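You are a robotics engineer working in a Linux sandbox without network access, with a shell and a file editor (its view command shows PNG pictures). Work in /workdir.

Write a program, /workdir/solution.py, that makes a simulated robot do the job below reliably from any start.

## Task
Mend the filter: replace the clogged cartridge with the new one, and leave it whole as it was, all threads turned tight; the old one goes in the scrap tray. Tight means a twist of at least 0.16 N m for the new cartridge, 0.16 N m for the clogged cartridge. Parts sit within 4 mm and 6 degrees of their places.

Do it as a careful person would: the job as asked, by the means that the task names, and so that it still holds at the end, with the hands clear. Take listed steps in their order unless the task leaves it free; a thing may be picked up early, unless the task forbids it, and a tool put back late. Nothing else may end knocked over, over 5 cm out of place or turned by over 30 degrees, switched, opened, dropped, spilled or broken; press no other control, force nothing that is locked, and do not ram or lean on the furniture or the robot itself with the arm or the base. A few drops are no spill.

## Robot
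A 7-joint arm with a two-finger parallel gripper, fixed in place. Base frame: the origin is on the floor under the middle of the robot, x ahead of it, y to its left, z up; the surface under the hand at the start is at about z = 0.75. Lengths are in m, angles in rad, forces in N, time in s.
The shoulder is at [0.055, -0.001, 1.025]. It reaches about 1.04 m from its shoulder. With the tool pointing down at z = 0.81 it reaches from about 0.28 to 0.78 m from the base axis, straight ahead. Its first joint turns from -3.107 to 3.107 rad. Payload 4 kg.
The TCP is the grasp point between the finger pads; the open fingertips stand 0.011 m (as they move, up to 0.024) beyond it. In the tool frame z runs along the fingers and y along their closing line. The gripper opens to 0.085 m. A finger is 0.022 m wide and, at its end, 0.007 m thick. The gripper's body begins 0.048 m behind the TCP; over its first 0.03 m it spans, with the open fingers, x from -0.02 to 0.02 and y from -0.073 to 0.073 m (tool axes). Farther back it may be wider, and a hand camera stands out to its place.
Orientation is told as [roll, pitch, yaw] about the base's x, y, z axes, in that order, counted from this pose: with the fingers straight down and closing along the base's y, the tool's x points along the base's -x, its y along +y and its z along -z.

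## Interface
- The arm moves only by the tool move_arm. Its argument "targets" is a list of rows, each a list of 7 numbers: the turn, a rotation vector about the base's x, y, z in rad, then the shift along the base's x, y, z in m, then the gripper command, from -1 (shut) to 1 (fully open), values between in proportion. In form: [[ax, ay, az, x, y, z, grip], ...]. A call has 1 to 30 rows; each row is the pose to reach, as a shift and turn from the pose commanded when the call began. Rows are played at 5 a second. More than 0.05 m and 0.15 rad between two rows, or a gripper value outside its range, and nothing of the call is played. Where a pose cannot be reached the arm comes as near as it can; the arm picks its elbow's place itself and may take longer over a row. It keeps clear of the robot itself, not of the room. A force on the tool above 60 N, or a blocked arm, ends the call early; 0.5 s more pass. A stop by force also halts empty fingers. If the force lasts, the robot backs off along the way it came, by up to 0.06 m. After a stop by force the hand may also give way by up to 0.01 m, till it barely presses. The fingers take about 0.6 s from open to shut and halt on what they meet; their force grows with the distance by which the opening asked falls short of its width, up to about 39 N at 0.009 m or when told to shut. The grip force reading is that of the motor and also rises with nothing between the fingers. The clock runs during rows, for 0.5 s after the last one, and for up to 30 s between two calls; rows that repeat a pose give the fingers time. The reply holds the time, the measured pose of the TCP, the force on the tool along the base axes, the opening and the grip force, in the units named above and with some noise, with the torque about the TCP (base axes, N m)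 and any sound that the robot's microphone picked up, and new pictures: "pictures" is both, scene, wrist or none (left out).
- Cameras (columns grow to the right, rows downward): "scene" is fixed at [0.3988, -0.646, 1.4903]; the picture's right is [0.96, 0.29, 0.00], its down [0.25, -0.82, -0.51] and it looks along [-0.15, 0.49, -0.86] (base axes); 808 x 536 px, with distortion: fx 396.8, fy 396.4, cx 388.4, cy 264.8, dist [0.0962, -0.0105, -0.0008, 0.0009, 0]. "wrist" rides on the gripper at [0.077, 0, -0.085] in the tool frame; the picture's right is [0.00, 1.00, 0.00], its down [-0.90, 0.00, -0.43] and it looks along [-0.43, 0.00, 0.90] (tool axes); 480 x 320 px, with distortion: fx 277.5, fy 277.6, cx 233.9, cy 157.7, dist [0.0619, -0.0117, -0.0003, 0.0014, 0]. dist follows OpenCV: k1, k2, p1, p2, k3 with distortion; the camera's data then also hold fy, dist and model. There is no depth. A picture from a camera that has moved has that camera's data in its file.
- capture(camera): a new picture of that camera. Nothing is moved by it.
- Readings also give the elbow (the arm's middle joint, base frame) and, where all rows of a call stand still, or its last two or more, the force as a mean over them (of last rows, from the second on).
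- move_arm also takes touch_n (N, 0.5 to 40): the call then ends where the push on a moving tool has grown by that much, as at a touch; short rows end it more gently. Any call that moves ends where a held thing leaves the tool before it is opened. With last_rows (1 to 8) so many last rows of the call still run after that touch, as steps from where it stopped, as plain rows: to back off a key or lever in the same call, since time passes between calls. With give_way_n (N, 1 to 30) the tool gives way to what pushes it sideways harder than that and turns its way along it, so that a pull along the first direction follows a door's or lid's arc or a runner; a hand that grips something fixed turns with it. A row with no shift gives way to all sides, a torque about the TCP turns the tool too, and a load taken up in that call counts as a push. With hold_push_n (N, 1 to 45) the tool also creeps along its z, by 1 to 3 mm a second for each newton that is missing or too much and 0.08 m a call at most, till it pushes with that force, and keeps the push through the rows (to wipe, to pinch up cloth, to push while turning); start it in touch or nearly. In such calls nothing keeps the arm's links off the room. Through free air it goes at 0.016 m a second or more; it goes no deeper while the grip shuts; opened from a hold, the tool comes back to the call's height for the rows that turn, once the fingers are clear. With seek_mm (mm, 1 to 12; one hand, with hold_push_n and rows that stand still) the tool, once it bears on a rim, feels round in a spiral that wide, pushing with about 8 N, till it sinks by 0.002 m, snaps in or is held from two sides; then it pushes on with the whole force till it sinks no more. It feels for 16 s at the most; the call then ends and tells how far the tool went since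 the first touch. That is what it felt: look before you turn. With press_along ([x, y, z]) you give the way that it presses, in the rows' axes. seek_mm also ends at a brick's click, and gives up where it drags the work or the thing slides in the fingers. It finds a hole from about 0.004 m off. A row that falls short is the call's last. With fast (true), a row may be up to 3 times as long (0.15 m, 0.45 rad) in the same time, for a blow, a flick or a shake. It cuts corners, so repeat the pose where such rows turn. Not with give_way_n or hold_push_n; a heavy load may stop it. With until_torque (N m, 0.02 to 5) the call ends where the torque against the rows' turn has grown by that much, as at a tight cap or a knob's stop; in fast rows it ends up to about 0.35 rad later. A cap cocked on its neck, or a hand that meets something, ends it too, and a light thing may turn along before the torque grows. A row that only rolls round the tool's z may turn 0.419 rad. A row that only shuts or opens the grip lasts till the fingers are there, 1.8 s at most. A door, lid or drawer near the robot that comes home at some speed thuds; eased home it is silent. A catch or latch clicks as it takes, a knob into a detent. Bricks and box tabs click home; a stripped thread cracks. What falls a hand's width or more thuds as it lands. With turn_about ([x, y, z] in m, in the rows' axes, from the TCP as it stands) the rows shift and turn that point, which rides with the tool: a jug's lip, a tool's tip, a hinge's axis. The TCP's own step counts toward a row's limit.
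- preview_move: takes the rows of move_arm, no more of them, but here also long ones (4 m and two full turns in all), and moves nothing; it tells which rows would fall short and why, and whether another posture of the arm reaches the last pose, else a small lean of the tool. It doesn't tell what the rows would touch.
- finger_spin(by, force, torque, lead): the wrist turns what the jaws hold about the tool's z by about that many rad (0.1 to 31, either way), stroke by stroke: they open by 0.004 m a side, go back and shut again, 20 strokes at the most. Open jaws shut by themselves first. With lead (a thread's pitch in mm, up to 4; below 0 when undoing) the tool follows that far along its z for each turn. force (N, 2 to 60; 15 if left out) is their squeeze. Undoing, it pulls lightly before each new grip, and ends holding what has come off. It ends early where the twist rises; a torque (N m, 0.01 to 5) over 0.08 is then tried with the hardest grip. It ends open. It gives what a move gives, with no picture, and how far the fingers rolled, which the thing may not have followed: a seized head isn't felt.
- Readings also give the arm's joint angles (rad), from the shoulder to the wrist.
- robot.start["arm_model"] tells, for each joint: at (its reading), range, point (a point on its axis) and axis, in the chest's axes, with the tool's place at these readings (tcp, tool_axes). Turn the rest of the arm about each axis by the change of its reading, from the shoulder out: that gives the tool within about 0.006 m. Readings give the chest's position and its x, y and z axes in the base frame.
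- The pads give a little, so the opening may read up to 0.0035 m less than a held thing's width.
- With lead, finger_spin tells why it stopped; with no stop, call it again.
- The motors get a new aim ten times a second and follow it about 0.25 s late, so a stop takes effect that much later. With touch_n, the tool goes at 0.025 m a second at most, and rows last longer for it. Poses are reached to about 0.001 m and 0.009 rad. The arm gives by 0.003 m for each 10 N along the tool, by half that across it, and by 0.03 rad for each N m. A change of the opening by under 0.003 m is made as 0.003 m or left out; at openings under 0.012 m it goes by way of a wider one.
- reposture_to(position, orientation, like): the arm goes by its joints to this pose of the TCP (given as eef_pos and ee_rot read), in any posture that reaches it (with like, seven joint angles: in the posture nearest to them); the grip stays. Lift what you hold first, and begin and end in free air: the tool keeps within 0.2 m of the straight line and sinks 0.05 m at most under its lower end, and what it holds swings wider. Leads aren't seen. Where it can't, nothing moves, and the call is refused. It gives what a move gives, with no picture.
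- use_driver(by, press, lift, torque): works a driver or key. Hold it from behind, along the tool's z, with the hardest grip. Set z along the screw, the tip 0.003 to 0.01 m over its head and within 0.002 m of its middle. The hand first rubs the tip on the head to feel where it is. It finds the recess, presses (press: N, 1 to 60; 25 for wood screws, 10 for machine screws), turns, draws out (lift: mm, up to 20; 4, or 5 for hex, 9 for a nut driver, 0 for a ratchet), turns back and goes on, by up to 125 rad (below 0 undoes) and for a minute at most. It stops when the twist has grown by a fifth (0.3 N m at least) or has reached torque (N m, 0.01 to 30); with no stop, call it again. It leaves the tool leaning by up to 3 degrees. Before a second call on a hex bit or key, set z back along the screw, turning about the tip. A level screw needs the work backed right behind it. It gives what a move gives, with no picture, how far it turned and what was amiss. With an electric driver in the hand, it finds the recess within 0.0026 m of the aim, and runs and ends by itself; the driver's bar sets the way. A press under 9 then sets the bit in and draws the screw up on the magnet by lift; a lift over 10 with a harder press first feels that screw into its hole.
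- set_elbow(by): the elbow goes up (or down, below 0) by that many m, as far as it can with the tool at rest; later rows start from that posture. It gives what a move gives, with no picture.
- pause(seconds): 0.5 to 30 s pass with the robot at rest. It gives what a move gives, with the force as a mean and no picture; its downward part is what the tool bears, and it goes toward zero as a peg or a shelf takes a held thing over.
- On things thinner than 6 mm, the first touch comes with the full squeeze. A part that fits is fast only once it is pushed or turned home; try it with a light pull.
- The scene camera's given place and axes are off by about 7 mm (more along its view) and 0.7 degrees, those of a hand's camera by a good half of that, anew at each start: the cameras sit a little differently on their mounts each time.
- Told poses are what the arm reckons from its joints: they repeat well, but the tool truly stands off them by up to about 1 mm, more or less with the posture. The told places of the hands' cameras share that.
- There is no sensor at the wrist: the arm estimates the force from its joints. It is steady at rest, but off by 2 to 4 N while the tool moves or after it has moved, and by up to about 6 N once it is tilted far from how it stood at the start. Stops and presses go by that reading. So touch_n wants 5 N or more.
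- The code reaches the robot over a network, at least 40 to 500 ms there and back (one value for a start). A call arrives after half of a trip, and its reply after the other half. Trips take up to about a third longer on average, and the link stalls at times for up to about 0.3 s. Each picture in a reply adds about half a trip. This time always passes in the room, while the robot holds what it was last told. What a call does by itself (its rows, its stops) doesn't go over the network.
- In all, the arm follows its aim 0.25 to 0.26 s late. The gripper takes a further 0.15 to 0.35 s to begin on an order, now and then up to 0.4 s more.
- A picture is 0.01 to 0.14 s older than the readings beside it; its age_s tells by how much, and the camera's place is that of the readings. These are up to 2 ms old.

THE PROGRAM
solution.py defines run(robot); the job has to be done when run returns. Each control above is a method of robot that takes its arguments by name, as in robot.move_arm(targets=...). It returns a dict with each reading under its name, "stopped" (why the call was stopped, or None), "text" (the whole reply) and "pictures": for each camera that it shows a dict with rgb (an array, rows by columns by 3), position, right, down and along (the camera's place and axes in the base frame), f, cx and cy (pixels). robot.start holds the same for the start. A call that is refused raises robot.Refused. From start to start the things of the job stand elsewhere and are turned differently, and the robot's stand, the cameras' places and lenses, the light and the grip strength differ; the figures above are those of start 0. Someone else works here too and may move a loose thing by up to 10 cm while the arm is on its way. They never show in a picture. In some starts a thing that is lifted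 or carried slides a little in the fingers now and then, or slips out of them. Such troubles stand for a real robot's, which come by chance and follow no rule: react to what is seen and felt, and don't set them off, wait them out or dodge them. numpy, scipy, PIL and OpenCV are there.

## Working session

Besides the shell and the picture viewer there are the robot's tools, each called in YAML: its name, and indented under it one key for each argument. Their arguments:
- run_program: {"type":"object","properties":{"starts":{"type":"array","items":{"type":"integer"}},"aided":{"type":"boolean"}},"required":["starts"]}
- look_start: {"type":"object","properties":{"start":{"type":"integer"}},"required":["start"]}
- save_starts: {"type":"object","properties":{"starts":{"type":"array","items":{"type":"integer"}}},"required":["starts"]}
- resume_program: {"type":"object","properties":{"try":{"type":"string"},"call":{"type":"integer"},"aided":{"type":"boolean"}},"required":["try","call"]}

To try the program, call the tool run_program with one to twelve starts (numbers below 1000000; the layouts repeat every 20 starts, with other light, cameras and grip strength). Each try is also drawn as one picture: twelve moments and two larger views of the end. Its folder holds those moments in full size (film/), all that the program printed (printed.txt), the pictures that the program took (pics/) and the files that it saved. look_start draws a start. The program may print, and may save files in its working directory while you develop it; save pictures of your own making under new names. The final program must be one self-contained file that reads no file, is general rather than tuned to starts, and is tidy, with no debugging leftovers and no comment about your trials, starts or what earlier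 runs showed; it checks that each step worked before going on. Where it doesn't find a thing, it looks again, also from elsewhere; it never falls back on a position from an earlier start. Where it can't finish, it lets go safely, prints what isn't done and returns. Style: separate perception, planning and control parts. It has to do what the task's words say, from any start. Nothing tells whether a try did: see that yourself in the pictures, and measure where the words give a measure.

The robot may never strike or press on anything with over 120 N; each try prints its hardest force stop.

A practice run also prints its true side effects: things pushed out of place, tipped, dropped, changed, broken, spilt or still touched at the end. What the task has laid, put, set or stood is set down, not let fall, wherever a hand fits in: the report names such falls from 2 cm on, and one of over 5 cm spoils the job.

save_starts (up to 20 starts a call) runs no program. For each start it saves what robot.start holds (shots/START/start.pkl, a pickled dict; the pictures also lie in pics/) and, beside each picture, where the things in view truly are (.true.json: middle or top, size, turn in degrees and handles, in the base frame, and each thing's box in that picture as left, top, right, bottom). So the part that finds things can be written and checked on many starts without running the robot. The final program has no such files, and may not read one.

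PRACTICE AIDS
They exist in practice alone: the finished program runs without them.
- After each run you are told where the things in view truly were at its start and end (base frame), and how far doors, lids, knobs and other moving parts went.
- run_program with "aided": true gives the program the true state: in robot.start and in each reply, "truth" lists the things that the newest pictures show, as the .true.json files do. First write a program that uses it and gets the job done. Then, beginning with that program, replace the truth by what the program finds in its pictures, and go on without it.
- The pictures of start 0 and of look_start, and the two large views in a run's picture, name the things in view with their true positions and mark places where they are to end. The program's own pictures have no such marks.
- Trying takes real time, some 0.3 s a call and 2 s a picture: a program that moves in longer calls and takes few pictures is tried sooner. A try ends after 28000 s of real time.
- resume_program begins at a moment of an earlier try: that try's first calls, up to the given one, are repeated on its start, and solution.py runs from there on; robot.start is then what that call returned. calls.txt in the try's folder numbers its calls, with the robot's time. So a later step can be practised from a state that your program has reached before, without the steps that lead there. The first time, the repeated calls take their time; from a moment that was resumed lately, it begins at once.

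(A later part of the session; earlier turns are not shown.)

View /workdir/dev/a.png

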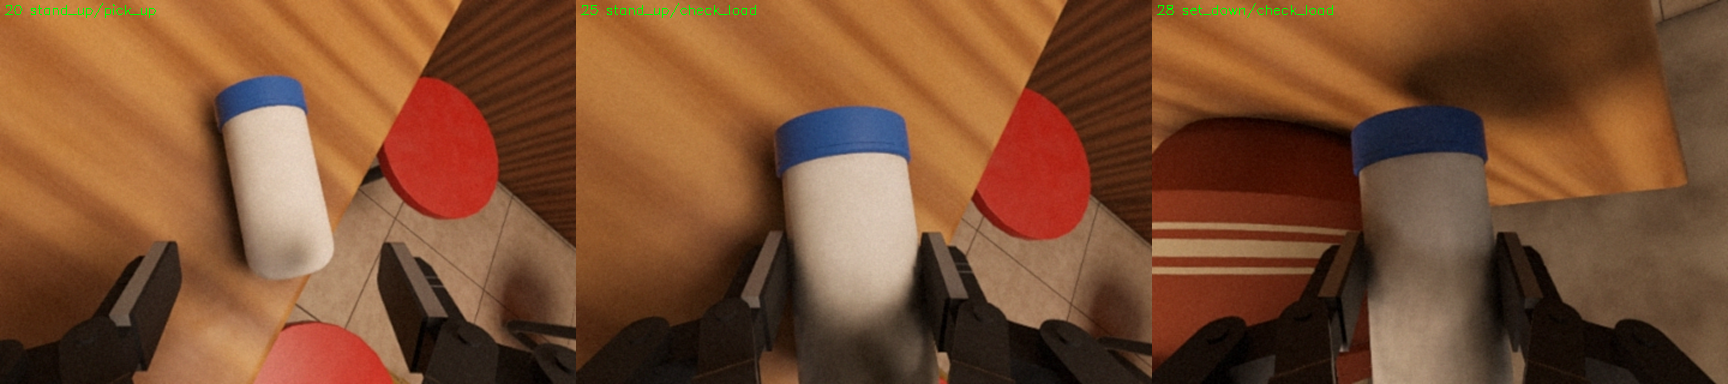

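```bash
cd /workdir && ls -la . src dev && cat dev/build.sh && cat src/a_head.py src/b_perc.py
```

```text
.:
total 108
drwxr-xr-x  8 agent agent  4096 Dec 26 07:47 .
drwxr-xr-x 22 root  root   4096 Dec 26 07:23 ..
drwxr-xr-x  2 agent agent  4096 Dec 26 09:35 dev
drwxr-xr-x  2 agent agent  4096 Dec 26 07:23 pics
drwxr-xr-x 48 agent agent  4096 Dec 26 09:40 runs
drwxr-xr-x 22 agent agent  4096 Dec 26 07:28 shots
-rw-r--r--  1 agent agent 74814 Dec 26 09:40 solution.py
drwxr-xr-x  2 agent agent  4096 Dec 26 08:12 src
drwxr-xr-x  3 agent agent  4096 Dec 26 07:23 start0

dev:
total 13072
drwxr-xr-x 2 agent agent    4096 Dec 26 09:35 .
drwxr-xr-x 8 agent agent    4096 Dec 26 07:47 ..
-rw-r--r-- 1 agent agent  900611 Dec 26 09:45 a.png
-rw-r--r-- 1 agent agent    1885 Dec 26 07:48 arm0.py
-rwxr-xr-x 1 agent agent     276 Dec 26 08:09 build.sh
-rw-r--r-- 1 agent agent    2005 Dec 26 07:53 cstat.py
-rw-r--r-- 1 agent agent     513 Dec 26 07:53 data.py
-rw-r--r-- 1 agent agent     999 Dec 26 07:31 e1.py
-rw-r--r-- 1 agent agent     602 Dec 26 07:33 e2.py
-rw-r--r-- 1 agent agent    1374 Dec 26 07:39 e3.py
-rw-r--r-- 1 agent agent     754 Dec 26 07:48 e4.py
-rw-r--r-- 1 agent agent    1068 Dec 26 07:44 handshape.py
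-rw-r--r-- 1 agent agent   26719 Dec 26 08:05 lay.pkl
-rw-r--r-- 1 agent agent    1036 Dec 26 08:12 lg.py
-rw-r--r-- 1 agent agent 2393650 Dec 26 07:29 m0.png
-rw-r--r-- 1 agent agent 2405748 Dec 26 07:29 m1.png
-rw-r--r-- 1 agent agent 2408323 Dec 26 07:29 m2.png
-rw-r--r-- 1 agent agent 2630643 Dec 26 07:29 m3.png
-rw-r--r-- 1 agent agent 2498286 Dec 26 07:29 m4.png
-rw-r--r-- 1 agent agent     656 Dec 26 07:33 mont.py
-rw-r--r-- 1 agent agent    2095 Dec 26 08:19 pt.py
-rw-r--r-- 1 agent agent    1443 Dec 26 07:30 rect.py
-rw-r--r-- 1 agent agent     798 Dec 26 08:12 sh.py
-rw-r--r-- 1 agent agent    2275 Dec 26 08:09 suffix.py
-rw-r--r-- 1 agent agent    1864 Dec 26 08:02 t1.py
-rw-r--r-- 1 agent agent    1045 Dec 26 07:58 t2.py
-rw-r--r-- 1 agent agent    1008 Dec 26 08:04 t3.py
-rw-r--r-- 1 agent agent     625 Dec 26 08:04 t4.py
-rw-r--r-- 1 agent agent     732 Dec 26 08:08 t5.py
-rw-r--r-- 1 agent agent     934 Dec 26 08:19 t6.py
-rw-r--r-- 1 agent agent    1060 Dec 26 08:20 t7.py
-rw-r--r-- 1 agent agent     615 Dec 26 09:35 tr.py
-rw-r--r-- 1 agent agent     807 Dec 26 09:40 x1.py
-rw-r--r-- 1 agent agent    1922 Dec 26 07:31 xlib.py

src:
total 92
drwxr-xr-x 2 agent agent  4096 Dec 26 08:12 .
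drwxr-xr-x 8 agent agent  4096 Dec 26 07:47 ..
-rw-r--r-- 1 agent agent  4956 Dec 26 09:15 a_head.py
-rw-r--r-- 1 agent agent 21952 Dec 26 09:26 b_perc.py
-rw-r--r-- 1 agent agent  3406 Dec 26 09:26 c_kin.py
-rw-r--r-- 1 agent agent 14768 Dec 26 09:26 d_plan.py
-rw-r--r-- 1 agent agent  4784 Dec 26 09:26 e_arm.py
-rw-r--r-- 1 agent agent 21866 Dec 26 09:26 f_job.py
#!/bin/bash
cd /workdir
cat src/a_head.py src/b_perc.py src/c_kin.py src/d_plan.py src/e_arm.py src/f_job.py > solution.py
if [ "$1" != "final" ]; then cat "$@" dev/suffix.py >> solution.py; fi
python -c "import ast;ast.parse(open('solution.py').read())" && wc -l solution.py
"""Replace the clogged cartridge of a clay water filter.

The new cartridge is stood upright, the lid is set aside, the clogged cartridge is
unscrewed and stood in the scrap tray, the new one is screwed on tight and the lid
is put back.  The file has four parts: geometry, perception, planning and control.
"""
from dataclasses import dataclass, replace

import cv2
import numpy as np
from scipy.optimize import least_squares
from scipy.spatial.transform import Rotation

# =============================================================================
# Geometry
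# =============================================================================

TABLE_Z = 0.75
UP = np.array([0.0, 0.0, 1.0])
TOOL_DOWN = np.diag([-1.0, 1.0, -1.0])
MAX_OPENING = 0.085

SHOULDER = np.array([0.055, 0.0, 1.025])
UPPER_ARM, FOREARM, HAND_LENGTH = 0.421, 0.314, 0.309
MAX_REACH = 0.722                       # from the shoulder to the wrist
CAMERA_AT = np.array([0.077, 0.0, -0.085])
CAMERA_AXIS = np.array([-0.431, 0.0, 0.902])
CAMERA_SLANT = np.arcsin(0.431)


def unit(v):
    return v / np.maximum(np.linalg.norm(v, axis=-1, keepdims=True), 1e-12)


def wrap(angle):
    return (angle + np.pi) % (2 * np.pi) - np.pi


def turn(rotvec):
    return Rotation.from_rotvec(rotvec).as_matrix()


def turn_between(a, b):
    """Rotation vector, in base axes, that takes orientation a to orientation b."""
    return Rotation.from_matrix(b @ a.T).as_rotvec()


def bearing(angle):
    angle = np.asarray(angle, float)
    return np.stack([np.cos(angle), np.sin(angle), np.zeros_like(angle)], -1)


def at_height(xy, z):
    xy = np.asarray(xy, float)[..., :2]
    return np.concatenate([xy, np.broadcast_to(z, xy.shape[:-1])[..., None]], -1)


def apart(a, b):
    """Distance in the plane of the table."""
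    return np.linalg.norm(np.asarray(a)[..., :2] - np.asarray(b)[..., :2], axis=-1)


def azimuth(point):
    point = np.asarray(point)
    return np.arctan2(point[..., 1] - SHOULDER[1], point[..., 0] - SHOULDER[0])


def tool_axes(heading, lean=0.0):
    """Tool down with its camera facing the heading, the fingers leant that way."""
    return turn(UP * heading) @ turn([0.0, -lean, 0.0]) @ TOOL_DOWN


def swing_and_heading(axes):
    """Splits a tool orientation into a tilt about a level axis and a heading."""
    pivot = np.cross(-UP, axes[:, 2])
    swing = unit(pivot) * np.arctan2(np.linalg.norm(pivot), -axes[2, 2])
    upright = turn(-swing) @ axes
    return swing, np.arctan2(-upright[1, 0], -upright[0, 0])


@dataclass
class Pose:
    p: np.ndarray
    R: np.ndarray

    def shifted(self, by):
        return Pose(self.p + by, self.R)

    def advanced(self, by):
        return self.shifted(by * self.R[:, 2])

    @property
    def wrist(self):
        return self.p - HAND_LENGTH * self.R[:, 2]

    def moved(self, twist):
        """Shifted by the twist's first three numbers and turned by its last three."""
        return Pose(self.p + twist[:3], turn(twist[3:]) @ self.R)

    def place(self, points):
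        return self.p + points @ self.R.T

    def compose(self, other):
        return Pose(self.place(other.p), self.R @ other.R)

    def inverse(self):
        return Pose(-self.p @ self.R, self.R.T)


def upright(xy, z=TABLE_Z, yaw=0.0):
    return Pose(at_height(xy, z), turn(UP * yaw))


def ring(radius, z, count=48):
    return at_height(radius * bearing(np.arange(count) * 2 * np.pi / count), z)


def fingertip_depth(opening):
    """How far the fingertips stand beyond the TCP."""
    return 0.024 - 0.013 * (opening / MAX_OPENING) ** 3


# The parts, each in a frame whose origin is the middle of its foot.
POT_RADIUS, POT_HEIGHT = 0.097, 0.140
LID_HEIGHT, LID_DOME, LID_EDGE, LID_PLUG = 0.053, 0.027, 0.013, 0.008
KNOB_WIDTH = 0.036
SEAT_HEIGHT, STUD_HEIGHT = 0.021, 0.032
WASHER_RADIUS, STUD_RADIUS = 0.016, 0.006
CARTRIDGE_LENGTH, BODY_RADIUS, CAP_RADIUS, CAP_LENGTH = 0.107, 0.025, 0.027, 0.018
TRAY_HALF, TRAY_HEIGHT, TRAY_FLOOR = np.array([0.075, 0.065]), 0.035, 0.004
LEAFLET_HALF, LEAFLET_HEIGHT, LEAFLET_LEAN, LEAFLET_DEPTH = 0.21, 0.265, 0.135, 0.195
RIM_Z = TABLE_Z + POT_HEIGHT
LID_ON_Z = RIM_Z - LID_PLUG
SEAT_Z = TABLE_Z + SEAT_HEIGHT
THREAD_LENGTH, THREAD_PITCH = 0.005, 0.0015


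def lying(middle, yaw):
    """A cartridge on its side, its round end towards yaw."""
    R = turn(UP * yaw) @ turn([0.0, np.radians(92), 0.0])
    return Pose(at_height(middle, TABLE_Z + 0.026) - R[:, 2] * CARTRIDGE_LENGTH / 2, R)


def middle_of(cartridge):
    return cartridge.advanced(CARTRIDGE_LENGTH / 2).p


def stands(cartridge):
    return cartridge.R[2, 2] > 0.9



def yaw_of(direction):
    return np.arctan2(direction[1], direction[0])


def settled(pose, floor=TABLE_Z):
    """How a part comes to rest when it is let go in this pose just over a floor."""
    if stands(pose):
        return upright(pose.p, floor, yaw_of(pose.R[:, 0]))
    return lying(middle_of(pose), yaw_of(pose.R[:, 2])).shifted(UP * (floor - TABLE_Z))

# =============================================================================
# Perception
# =============================================================================

SLIDE = np.eye(6)[[0, 1]]               # freedoms of a round thing on the table
SLIDE_AND_TURN = np.eye(6)[[0, 1, 5]]
MOUNT_SPREAD = np.array([0.003] * 3 + [0.006] * 3)


def ramp(value, low, high):
    return np.clip((value - low) / (high - low), 0.0, 1.0)


def lookup(image, pixels):
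    """Interpolated image values at an array of pixel positions of any shape."""
    flat = pixels.reshape(-1, 2).astype(np.float32)
    padded = np.concatenate([flat, np.zeros((-len(flat) % 512 + 512, 2), np.float32)])
    values = cv2.remap(image, padded.reshape(-1, 512, 2), None, cv2.INTER_LINEAR,
                       borderMode=cv2.BORDER_REPLICATE)
    return values.reshape(len(padded), -1)[:len(flat)].reshape(pixels.shape[:-1] + image.shape[2:])


@dataclass
class Optics:
    """What has been learnt about a camera: its mounting error and its hue of clay."""
    mount: np.ndarray
    clay_hue: float = 19.0


class View:
    """One picture with its camera's geometry and its maps of materials."""

    def __init__(self, picture, optics, tool=None, opening=MAX_OPENING):
        self.optics, self.tool = optics, tool
        self.rgb = cv2.GaussianBlur(np.asarray(picture["rgb"], np.float32) / 255, (0, 0), 0.7)
        self.told = Pose(np.asarray(picture["position"], float),
                         np.array([picture[k] for k in ("right", "down", "along")], float).T)
        self.focal = np.array([picture["f"], picture.get("fy", picture["f"])], float)
        self.centre = np.array([picture["cx"], picture["cy"]], float)
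        self.dist = np.asarray(picture.get("dist", np.zeros(5)), float)
        self.clear = np.zeros(self.rgb.shape[:2], np.float32)
        self.clear[2:-2, 2:-2] = 1.0
        self._maps = {}
        if tool is not None:
            self._hide_fingers(opening)

    def _hide_fingers(self, opening):
        tip = fingertip_depth(opening) + 0.003
        for side in (-1, 1):
            for half, inner, outer, back, front in ((0.014, -0.002, 0.014, -0.03, tip),
                                                    (0.021, 0.002, 0.045, -0.05, tip - 0.036)):
                self.hide(self.tool.place(np.array(
                    [[x, side * (opening / 2 + y), z]
                     for x in (-half, half) for y in (inner, outer) for z in (back, front)])))

    def hide(self, points):
        """Disregards what lies behind the convex body with these corners."""
        cv2.fillConvexPoly(self.clear, self.hull(points), 0.0)

    def hull(self, points):
        pixels = np.clip(self.project(points), -4000, 4000)
        return cv2.convexHull(np.round(pixels).astype(np.int32))

    def camera(self, mount=None):
        mount = self.optics.mount if mount is None else mount
        return self.told.compose(Pose(mount[:3], turn(mount[3:])))

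    def project(self, points, mount=None):
        camera = self.camera(mount)
        local = (points - camera.p) @ camera.R
        flat = local[..., :2] / np.maximum(local[..., 2:], 1e-3)
        x, y = flat[..., 0], flat[..., 1]
        k1, k2, p1, p2, k3 = self.dist
        r2 = np.minimum(x * x + y * y, 4.0)
        radial = 1 + r2 * (k1 + r2 * (k2 + r2 * k3))
        bent = np.stack([x * radial + 2 * p1 * x * y + p2 * (r2 + 2 * x * x),
                         y * radial + 2 * p2 * x * y + p1 * (r2 + 2 * y * y)], -1)
        return bent * self.focal + self.centre

    def on_level(self, pixel, z):
        """The point at height z that a pixel shows."""
        bent = (np.asarray(pixel, float) - self.centre) / self.focal
        flat = cv2.undistortPoints(bent.reshape(1, 1, 2), np.eye(3), self.dist).ravel()
        camera = self.camera()
        ray = camera.R @ np.append(flat, 1.0)
        return camera.p + ray * (z - camera.p[2]) / min(ray[2], -1e-3)

    def sample(self, material, points):
        """How much the points look like the material, and which of them are in view."""
        pixels = self.project(points)
        return lookup(self.material(material), pixels), lookup(self.clear, pixels) > 0.9

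    def material(self, name):
        key = (name, self.optics.clay_hue)
        if key not in self._maps:
            self._maps[key] = self._classify(name).astype(np.float32)
        return self._maps[key]

    def _classify(self, name):
        hue, saturation, value = cv2.split(cv2.cvtColor(self.rgb, cv2.COLOR_RGB2HSV))
        hue = (hue + 180) % 360 - 180
        red, _, blue = cv2.split(self.rgb)
        clay_hue, light = self.optics.clay_hue, np.percentile(value, 90)
        yellowish = ramp(hue, clay_hue + 2.5, clay_hue + 6.5)
        pale = ramp(saturation * value / (value + 0.1), 0.42, 0.16)
        if name == "hue":
            return hue
        if name == "clay":
            return ramp(hue, 5, 10) * (1 - yellowish) * ramp(saturation, 0.4, 0.55)
        if name == "wood":
            return yellowish * ramp(hue, 54, 46) * saturation * np.sqrt(value / light)
        if name == "blue":
            return ramp((blue - red) / (blue + red + 0.1), -0.03, 0.12)
        if name == "grey":
            return pale
        if name == "white":
            return pale * ramp(value / light, 0.3, 0.7)
        if name == "brown":
            return ramp(hue, clay_hue + 1, clay_hue + 6) * ramp(saturation, 0.3, 0.45)
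        return ramp(value / light, 0.55, 0.3) * ramp(saturation * value / light, 0.25, 0.12)


# A shape is a list of convex pieces, each a material and the piece's corner points.
# A piece with no material is not sought; it only blots out the edges that meet it.
def cartridge_shape(material):
    arc = np.linspace(0, np.pi / 2, 5)
    rounded = [ring(BODY_RADIUS - 0.013 * (1 - np.cos(a)),
                    CARTRIDGE_LENGTH - 0.013 * (1 - np.sin(a)), 32) for a in arc]
    return [("blue", np.vstack([ring(CAP_RADIUS, z, 32) for z in (0.0, CAP_LENGTH)])),
            (material, np.vstack([ring(BODY_RADIUS, CAP_LENGTH, 32), *rounded]))]


def rectangle(half, z, steps=(-1, 1)):
    return np.array([[half[0] * a, half[1] * b, z] for a in steps for b in steps
                     if max(abs(a), abs(b)) == 1])


def on_leaflet(across, up):
    """Points of the leaflet's face; its frame has x along the foot and y to the back."""
    across, up = np.broadcast_arrays(across, up)
    return np.stack([across, up * LEAFLET_LEAN, up * LEAFLET_HEIGHT], -1).reshape(-1, 3)


NEW, OLD = "white", "brown"
POT_WALL = np.vstack([ring(POT_RADIUS - 0.003, z) for z in (0.02, POT_HEIGHT - 0.01)])
POT_SHAPE = [("clay", ring(POT_RADIUS, POT_HEIGHT, 96)), (None, POT_WALL)]
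LID_SHAPE = [("clay", np.vstack([ring(POT_RADIUS, z, 96) for z in (LID_PLUG, LID_EDGE)]))]
LID_ON_SHAPE = LID_SHAPE + [(None, POT_WALL - UP * (LID_ON_Z - TABLE_Z))]
STUD_SHAPE = [("white", np.vstack([ring(STUD_RADIUS, z, 24) for z in (SEAT_HEIGHT, STUD_HEIGHT)]))]
TRAY_SHAPE = [("grey", np.vstack([rectangle(TRAY_HALF - 0.008, TRAY_HEIGHT) + point
                                  for point in ring(0.008, 0.0, 12)]))]
LEAFLET_SHAPE = [("white", on_leaflet([[-LEAFLET_HALF], [LEAFLET_HALF]], [0.0, 1.0]))]


def outline(view, corners, spacing=3.0):
    """Points along the silhouette of a convex piece, and their outward pixel normals."""
    pixels = view.project(corners)
    order = cv2.convexHull(pixels.astype(np.float32), returnPoints=False).ravel()
    order = np.append(order, order[0])
    sides = np.diff(pixels[order], axis=0)
    run = np.append(0.0, np.cumsum(np.linalg.norm(sides, axis=1)))
    marks = np.linspace(0, run[-1], int(np.clip(run[-1] / spacing, 24, 240)), endpoint=False)
    side = np.searchsorted(run, marks, side="right") - 1
    share = ((marks - run[side]) / (run[side + 1] - run[side]))[:, None]
    points = corners[order[side]] * (1 - share) + corners[order[side + 1]] * share
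    normals = unit(sides[side] @ np.array([[0.0, -1.0], [1.0, 0.0]]))
    outward = ((pixels[order[side]] - pixels[order].mean(0)) * normals).sum(1)
    return points, normals * np.sign(outward)[:, None]


def find_edges(view, shape, pose, width):
    """Seeks the shape's outline in the picture, up to width pixels from where it is expected.

    Gives points of the shape, their normals, the edge pixels and the edges' strengths.
    """
    found = []
    offsets = np.arange(-width - 3.0, width + 3.1, 0.5)
    for material, corners in shape:
        if material is None:
            continue
        points, normals = outline(view, pose.place(corners))
        pixels = view.project(points)
        usable = lookup(view.clear, pixels) > 0.9
        for _, other in shape:
            if other is not corners:
                hull = view.hull(pose.place(other))
                usable &= [cv2.pointPolygonTest(hull, tuple(map(float, q)), True) < -0.5
                           for q in pixels]
        points, normals, pixels = points[usable], normals[usable], pixels[usable]
        if not len(points):
            continue
        lines = pixels[:, None] + offsets[None, :, None] * normals[:, None]
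        colour, kind = lookup(view.rgb, lines), lookup(view.material(material), lines)
        inner, outer = colour[:, 3:-9], colour[:, 9:-3]
        step = np.linalg.norm(inner - outer, axis=-1) / (0.15 + (inner + outer).mean(-1) / 2)
        step *= lookup(view.clear, lines)[:, 6:-6] > 0.9
        score = step * (0.1 + kind[:, :-12]) * (1.1 - 0.8 * kind[:, 12:])
        score *= 1 - 0.5 * (offsets[6:-6] / width) ** 2
        best = score.argmax(1)
        near = np.abs(np.arange(step.shape[1]) - best[:, None]) <= 4
        peak = np.maximum(step - 0.75 * (step * near).max(1, keepdims=True), 0) * near + 1e-9
        edge = (peak * offsets[6:-6]).sum(1) / peak.sum(1)
        found.append((pose.inverse().place(points), normals, pixels + edge[:, None] * normals,
                      ramp(score.max(1), 0.01, 0.12)))
    if not found:
        return np.zeros((0, 3)), np.zeros((0, 2)), np.zeros((0, 2)), np.zeros(0)
    return [np.concatenate(column) for column in zip(*found)]


def misfit(view, edges, pose, mount=None):
    points, normals, pixels, _ = edges
    return ((view.project(pose.place(points), mount) - pixels) * normals).sum(1)


def fit_outline(views, shape, pose, freedoms, widths=(10, 6, 3, 3)):
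    """Moves a shape onto its edges in the views; gives its pose and the share of edges met."""
    for width in widths:
        edges = [find_edges(view, shape, pose, width) for view in views]
        strength = np.concatenate([e[3] for e in edges])
        if len(strength) < 15:
            return pose, 0.0

        def errors(amounts, start=pose, edges=edges):
            trial = start.moved(amounts @ freedoms)
            return np.concatenate([misfit(v, e, trial) for v, e in zip(views, edges)])

        amounts = least_squares(lambda a: np.append(errors(a) * strength, 20 * a),
                                np.zeros(len(freedoms)), loss="cauchy", f_scale=width / 5,
                                x_scale=0.01, max_nfev=30).x
        support = np.mean((np.abs(errors(amounts)) < 1.5) & (strength > 0.3))
        pose = pose.moved(amounts @ freedoms)
    return pose, float(support)


def grid(centre, half, step):
    steps = np.arange(-half, half + step / 2, step)
    return np.asarray(centre)[:2] + np.stack(np.meshgrid(steps, steps), -1).reshape(-1, 2)


def mean_look(views, material, points):
    """Mean likeness to the material over the last axis of points; nan if mostly unseen."""
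    total = count = 0.0
    for view in views:
        values, seen = view.sample(material, points)
        total, count = total + (values * seen).sum(-1), count + seen.sum(-1)
    return np.where(count >= 0.5 * points.shape[-2], total / np.maximum(count, 1), np.nan)


def best_match(views, material, inside, outside, places, yaws=(0.0,), z=TABLE_Z):
    """The pose at which the inside points show the material and the outside ones do not."""
    best, best_score = None, 0.0
    origins = at_height(places, z)[:, None]
    for yaw in yaws if len(places) else ():
        axes = turn(UP * yaw).T
        score = np.nan_to_num(mean_look(views, material, origins + inside @ axes)
                              - mean_look(views, material, origins + outside @ axes))
        if score.max() > best_score:
            best, best_score = upright(places[score.argmax()], z, yaw), float(score.max())
    return best, best_score


def guess_disc(views, z, near, within):
    """Rough place of a clay disc as wide as the pot whose top edge is at height z."""
    places = grid(near, within, 0.012)
    places = places[apart(places, SHOULDER) < 0.85]
    inside = np.vstack([ring(r, 0.0, 12) for r in (0.045, 0.083)])
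    return best_match(views, "clay", inside, ring(0.112, 0.0, 24), places, z=z)


def find_round(views, shape, z, near, within, least=0.55):
    """The lid or the open pot with its foot at height z, or None."""
    top = z + shape[0][1][:, 2].max()
    guess, score = guess_disc(views, top, near, within)
    if score < 0.3:
        return None
    closer, _ = best_match(views, "clay", ring(POT_RADIUS - 0.005, 0.0), ring(POT_RADIUS + 0.006, 0.0),
                           grid(guess.p, 0.033, 0.003), z=top)
    pose, support = fit_outline(views, shape, upright((closer or guess).p, z), SLIDE, (6, 4, 3))
    note('round', support, **{'pot' if shape is POT_SHAPE else 'lid': pose})
    return pose if support > least else None


def looks_covered(view, pot):
    """Whether clay is seen all along the line where a cartridge would stand in the pot."""
    heights = np.linspace(SEAT_HEIGHT, SEAT_HEIGHT + CARTRIDGE_LENGTH, 8)
    clay = mean_look([view], "clay", pot.place(np.array([ring(0.008, z, 8) for z in heights])))
    note('covered', np.sort(clay))
    return np.sort(np.nan_to_num(clay))[0] > 0.4


def find_stud(views, near, within):
    """The pot's pose as given by its bare stud on the washer, or None."""
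    washer = ring(WASHER_RADIUS - 0.004, SEAT_HEIGHT, 12)
    guess, score = best_match(views, "grey", washer, ring(WASHER_RADIUS + 0.011, SEAT_HEIGHT, 12),
                              grid(near, within, 0.003))
    if score < 0.4:
        return None
    pot, support = fit_outline(views, STUD_SHAPE, guess, SLIDE, (6, 4, 3, 3))
    contrast = (mean_look(views, "white", pot.place(ring(STUD_RADIUS / 2, STUD_HEIGHT, 8)))
                - mean_look(views, "white", pot.place(washer)))
    note('stud', score, support, contrast, pot=pot)
    return pot if support > 0.6 and contrast > 0.2 else None


def calibrate(views, lid):
    """Learns the hand camera's mounting error from several views of the lid."""
    optics = views[0].optics
    hues = [values[seen] for values, seen in
            (view.sample("hue", lid.place(ring(0.07, LID_EDGE))) for view in views)]
    optics.clay_hue = float(np.median(np.concatenate(hues)))
    for width in (14, 6, 3):
        edges = [find_edges(view, LID_ON_SHAPE, lid, width) for view in views]

        def errors(x, start=lid, edges=edges):
            trial = start.moved(x[6:] @ SLIDE)
            return np.concatenate([misfit(v, e, trial, x[:6]) * e[3] for v, e in zip(views, edges)])

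        def robust(x, scale=width / 5, errors=errors):
            error = errors(x)
            return np.append(error / np.sqrt(1 + (error / scale) ** 2), 2 * x[:6] / MOUNT_SPREAD)

        x = least_squares(robust, np.append(optics.mount, [0.0, 0.0]), x_scale=0.003).x
        support = np.mean(np.abs(errors(x)) < 1.0)
        optics.mount, lid = x[:6], lid.moved(x[6:] @ SLIDE)
    return lid, float(support)


def find_tray(views, places):
    steps = (-1, -0.5, 0, 0.5, 1)
    inside = np.vstack([rectangle(TRAY_HALF - margin, TRAY_HEIGHT, steps)
                        for margin in (0.012, 0.035)])
    outside = rectangle(TRAY_HALF + 0.012, TRAY_HEIGHT, steps)
    places = places[mean_look(views, "grey", at_height(places, TABLE_Z)[:, None] + inside) > 0.4]
    guess, score = best_match(views, "grey", inside, outside, places, np.radians(range(0, 180, 10)))
    if score < 0.3:
        return None
    fits = [fit_outline(views, TRAY_SHAPE, guess.moved(np.eye(6)[5] * yaw), SLIDE_AND_TURN)
            for yaw in (0.0, np.pi / 2)]
    tray, support = max(fits, key=lambda fit: fit[1])
    note('tray', support, tray=tray)
    return tray if support > 0.4 else None


def find_leaflet(views, pot):
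    across, up = np.linspace(-0.19, 0.19, 9), np.linspace(0.05, 0.6, 5)
    sides = np.array([[-1.0], [1.0]])
    inside = np.vstack([on_leaflet(across, 0.03), on_leaflet(sides * (LEAFLET_HALF - 0.01), up)])
    outside = np.vstack([on_leaflet(across, 0.0) - [0.0, 0.02, 0.0],
                         on_leaflet(sides * (LEAFLET_HALF + 0.02), up)])
    places = grid(pot.p, 0.5, 0.015)
    places = places[mean_look(views, "white", at_height(places, TABLE_Z)[:, None]
                              + ring(0.02, 0.0, 8)) > 0.15]
    yaws = azimuth(pot.p) - np.pi / 2 + np.radians(np.arange(-75, 76, 5))
    guess, score = best_match(views, "white", inside, outside, places, yaws)
    if score < 0.3:
        return None
    leaflet, support = fit_outline(views, LEAFLET_SHAPE, guess, SLIDE_AND_TURN)
    note('leaflet', support)
    return leaflet if support > 0.35 else None


def likeness(views, shape, pose):
    """How well the pieces' materials fill the shape's silhouette and end at it."""
    scores = []
    for view in views:
        masks = [cv2.fillConvexPoly(np.zeros(view.clear.shape, np.uint8),
                                    view.hull(pose.place(corners)), 1) for _, corners in shape]
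        whole = np.max(masks, axis=0)
        size = int(np.sqrt(whole.sum()) / 6) * 2 + 3
        around = (cv2.dilate(whole, np.ones((size, size), np.uint8)) > whole) & (view.clear > 0)
        own = [(mask > np.sum(masks, axis=0) - mask) & (view.clear > 0) for mask in masks]
        if min(mask.sum() for mask in own) >= 8 and around.any():
            scores.append(np.mean([view.material(name)[mask].mean()
                                   - 0.5 * view.material(name)[around].mean()
                                   for (name, _), mask in zip(shape, own)]))
    return float(np.mean(scores)) if scores else 0.0


def blue_spots(view):
    count, _, stats, centres = cv2.connectedComponentsWithStats(
        ((view.material("blue") > 0.5) & (view.clear > 0)).astype(np.uint8))
    return [centres[i] for i in range(1, count) if stats[i, cv2.CC_STAT_AREA] >= 8]


def find_cartridge(views, material, allowed, prior=None, floor=TABLE_Z):
    """A cartridge lying or standing where allowed(point) holds, or None."""
    shape, lift = cartridge_shape(material), UP * (floor - TABLE_Z)
    guesses = [] if prior is None else [(1.0, prior)]
    for view in views:
        for spot in blue_spots(view):
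            cap = view.on_level(spot, floor + 0.035)
            if not allowed(cap):
                continue
            foot = view.on_level(spot, floor + 0.01)
            away = unit(at_height(foot - view.camera().p, 0.0))
            options = [lying(cap + 0.045 * bearing(yaw), yaw).shifted(lift)
                       for yaw in np.radians(np.arange(0, 360, 15))]
            scored = [(likeness([view], shape, pose), pose) for pose in options]
            standing = upright(foot + 0.018 * away, floor)
            guesses += [max(scored, key=lambda s: s[0]),
                        (likeness([view], shape, standing), standing)]
    results = []
    for _, guess in sorted(guesses, key=lambda s: -s[0])[:6]:
        size = np.mean([view.focal[0] / np.linalg.norm(view.camera().p - guess.p) for view in views])
        widths = (int(0.016 * size) + 2, int(0.009 * size) + 2, 5, 3, 3)
        pose, support = fit_outline(views, shape, guess,
                                    SLIDE if stands(guess) else SLIDE_AND_TURN, widths)
        if allowed(middle_of(pose)) and support > 0.5:
            results.append((support + likeness(views, shape, pose), pose))
    score, pose = max(results, key=lambda result: result[0], default=(0.0, None))
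    note('cartridge', score, **{'cart' if material == NEW else 'old': pose})
    return pose if score > 0.9 else None


def find_held(view, shape, held):
    """The pose in the tool frame of a thing in the fingers, or None."""
    x, y, z = view.tool.R.T
    freedoms = np.array([[*x, 0, 0, 0], [*y, 0, 0, 0], [*z, 0, 0, 0], [0, 0, 0, *y]])
    pose, support = fit_outline([view], shape, view.tool.compose(held), freedoms, (24, 14, 8, 4, 3))
    note('held', support, pose.p - view.tool.compose(held).p, **{'lid' if shape is LID_SHAPE else 'cart' if shape[-1][0] == NEW else 'old': pose})
    return view.tool.inverse().compose(pose) if support > 0.55 else None


def find_table(views, pot, things):
    """Corners of the convex part of the table top seen around the pot."""
    step, half = 0.008, 0.64
    places = grid(pot.p, half, step)
    side = int(round(np.sqrt(len(places))))
    total, count = np.zeros(len(places)), np.zeros(len(places))
    for view in views:
        pixels = view.project(at_height(places, TABLE_Z))
        clear = view.clear.copy()
        for corners in things:
            cv2.fillConvexPoly(clear, view.hull(corners), 0.0)
        seen = lookup(cv2.erode(clear, np.ones((3, 3), np.uint8)), pixels) > 0.9
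        total += lookup(view.material("wood"), pixels) * seen
        count += seen
    wood = total / np.maximum(count, 1)
    typical = np.median(wood[(count > 0) & (apart(places, pot.p) < 0.2)])
    mask = (wood > 0.68 * typical) | (apart(places, pot.p) < 0.14)
    mask = cv2.morphologyEx(mask.reshape(side, side).astype(np.uint8), cv2.MORPH_OPEN,
                            np.ones((3, 3), np.uint8))
    labels = cv2.connectedComponents(mask)[1].ravel()
    top = (labels == labels[apart(places, pot.p).argmin()]) & (wood > 0.68 * typical)
    return cv2.convexHull(places[top].astype(np.float32)).reshape(-1, 2).astype(float)
```

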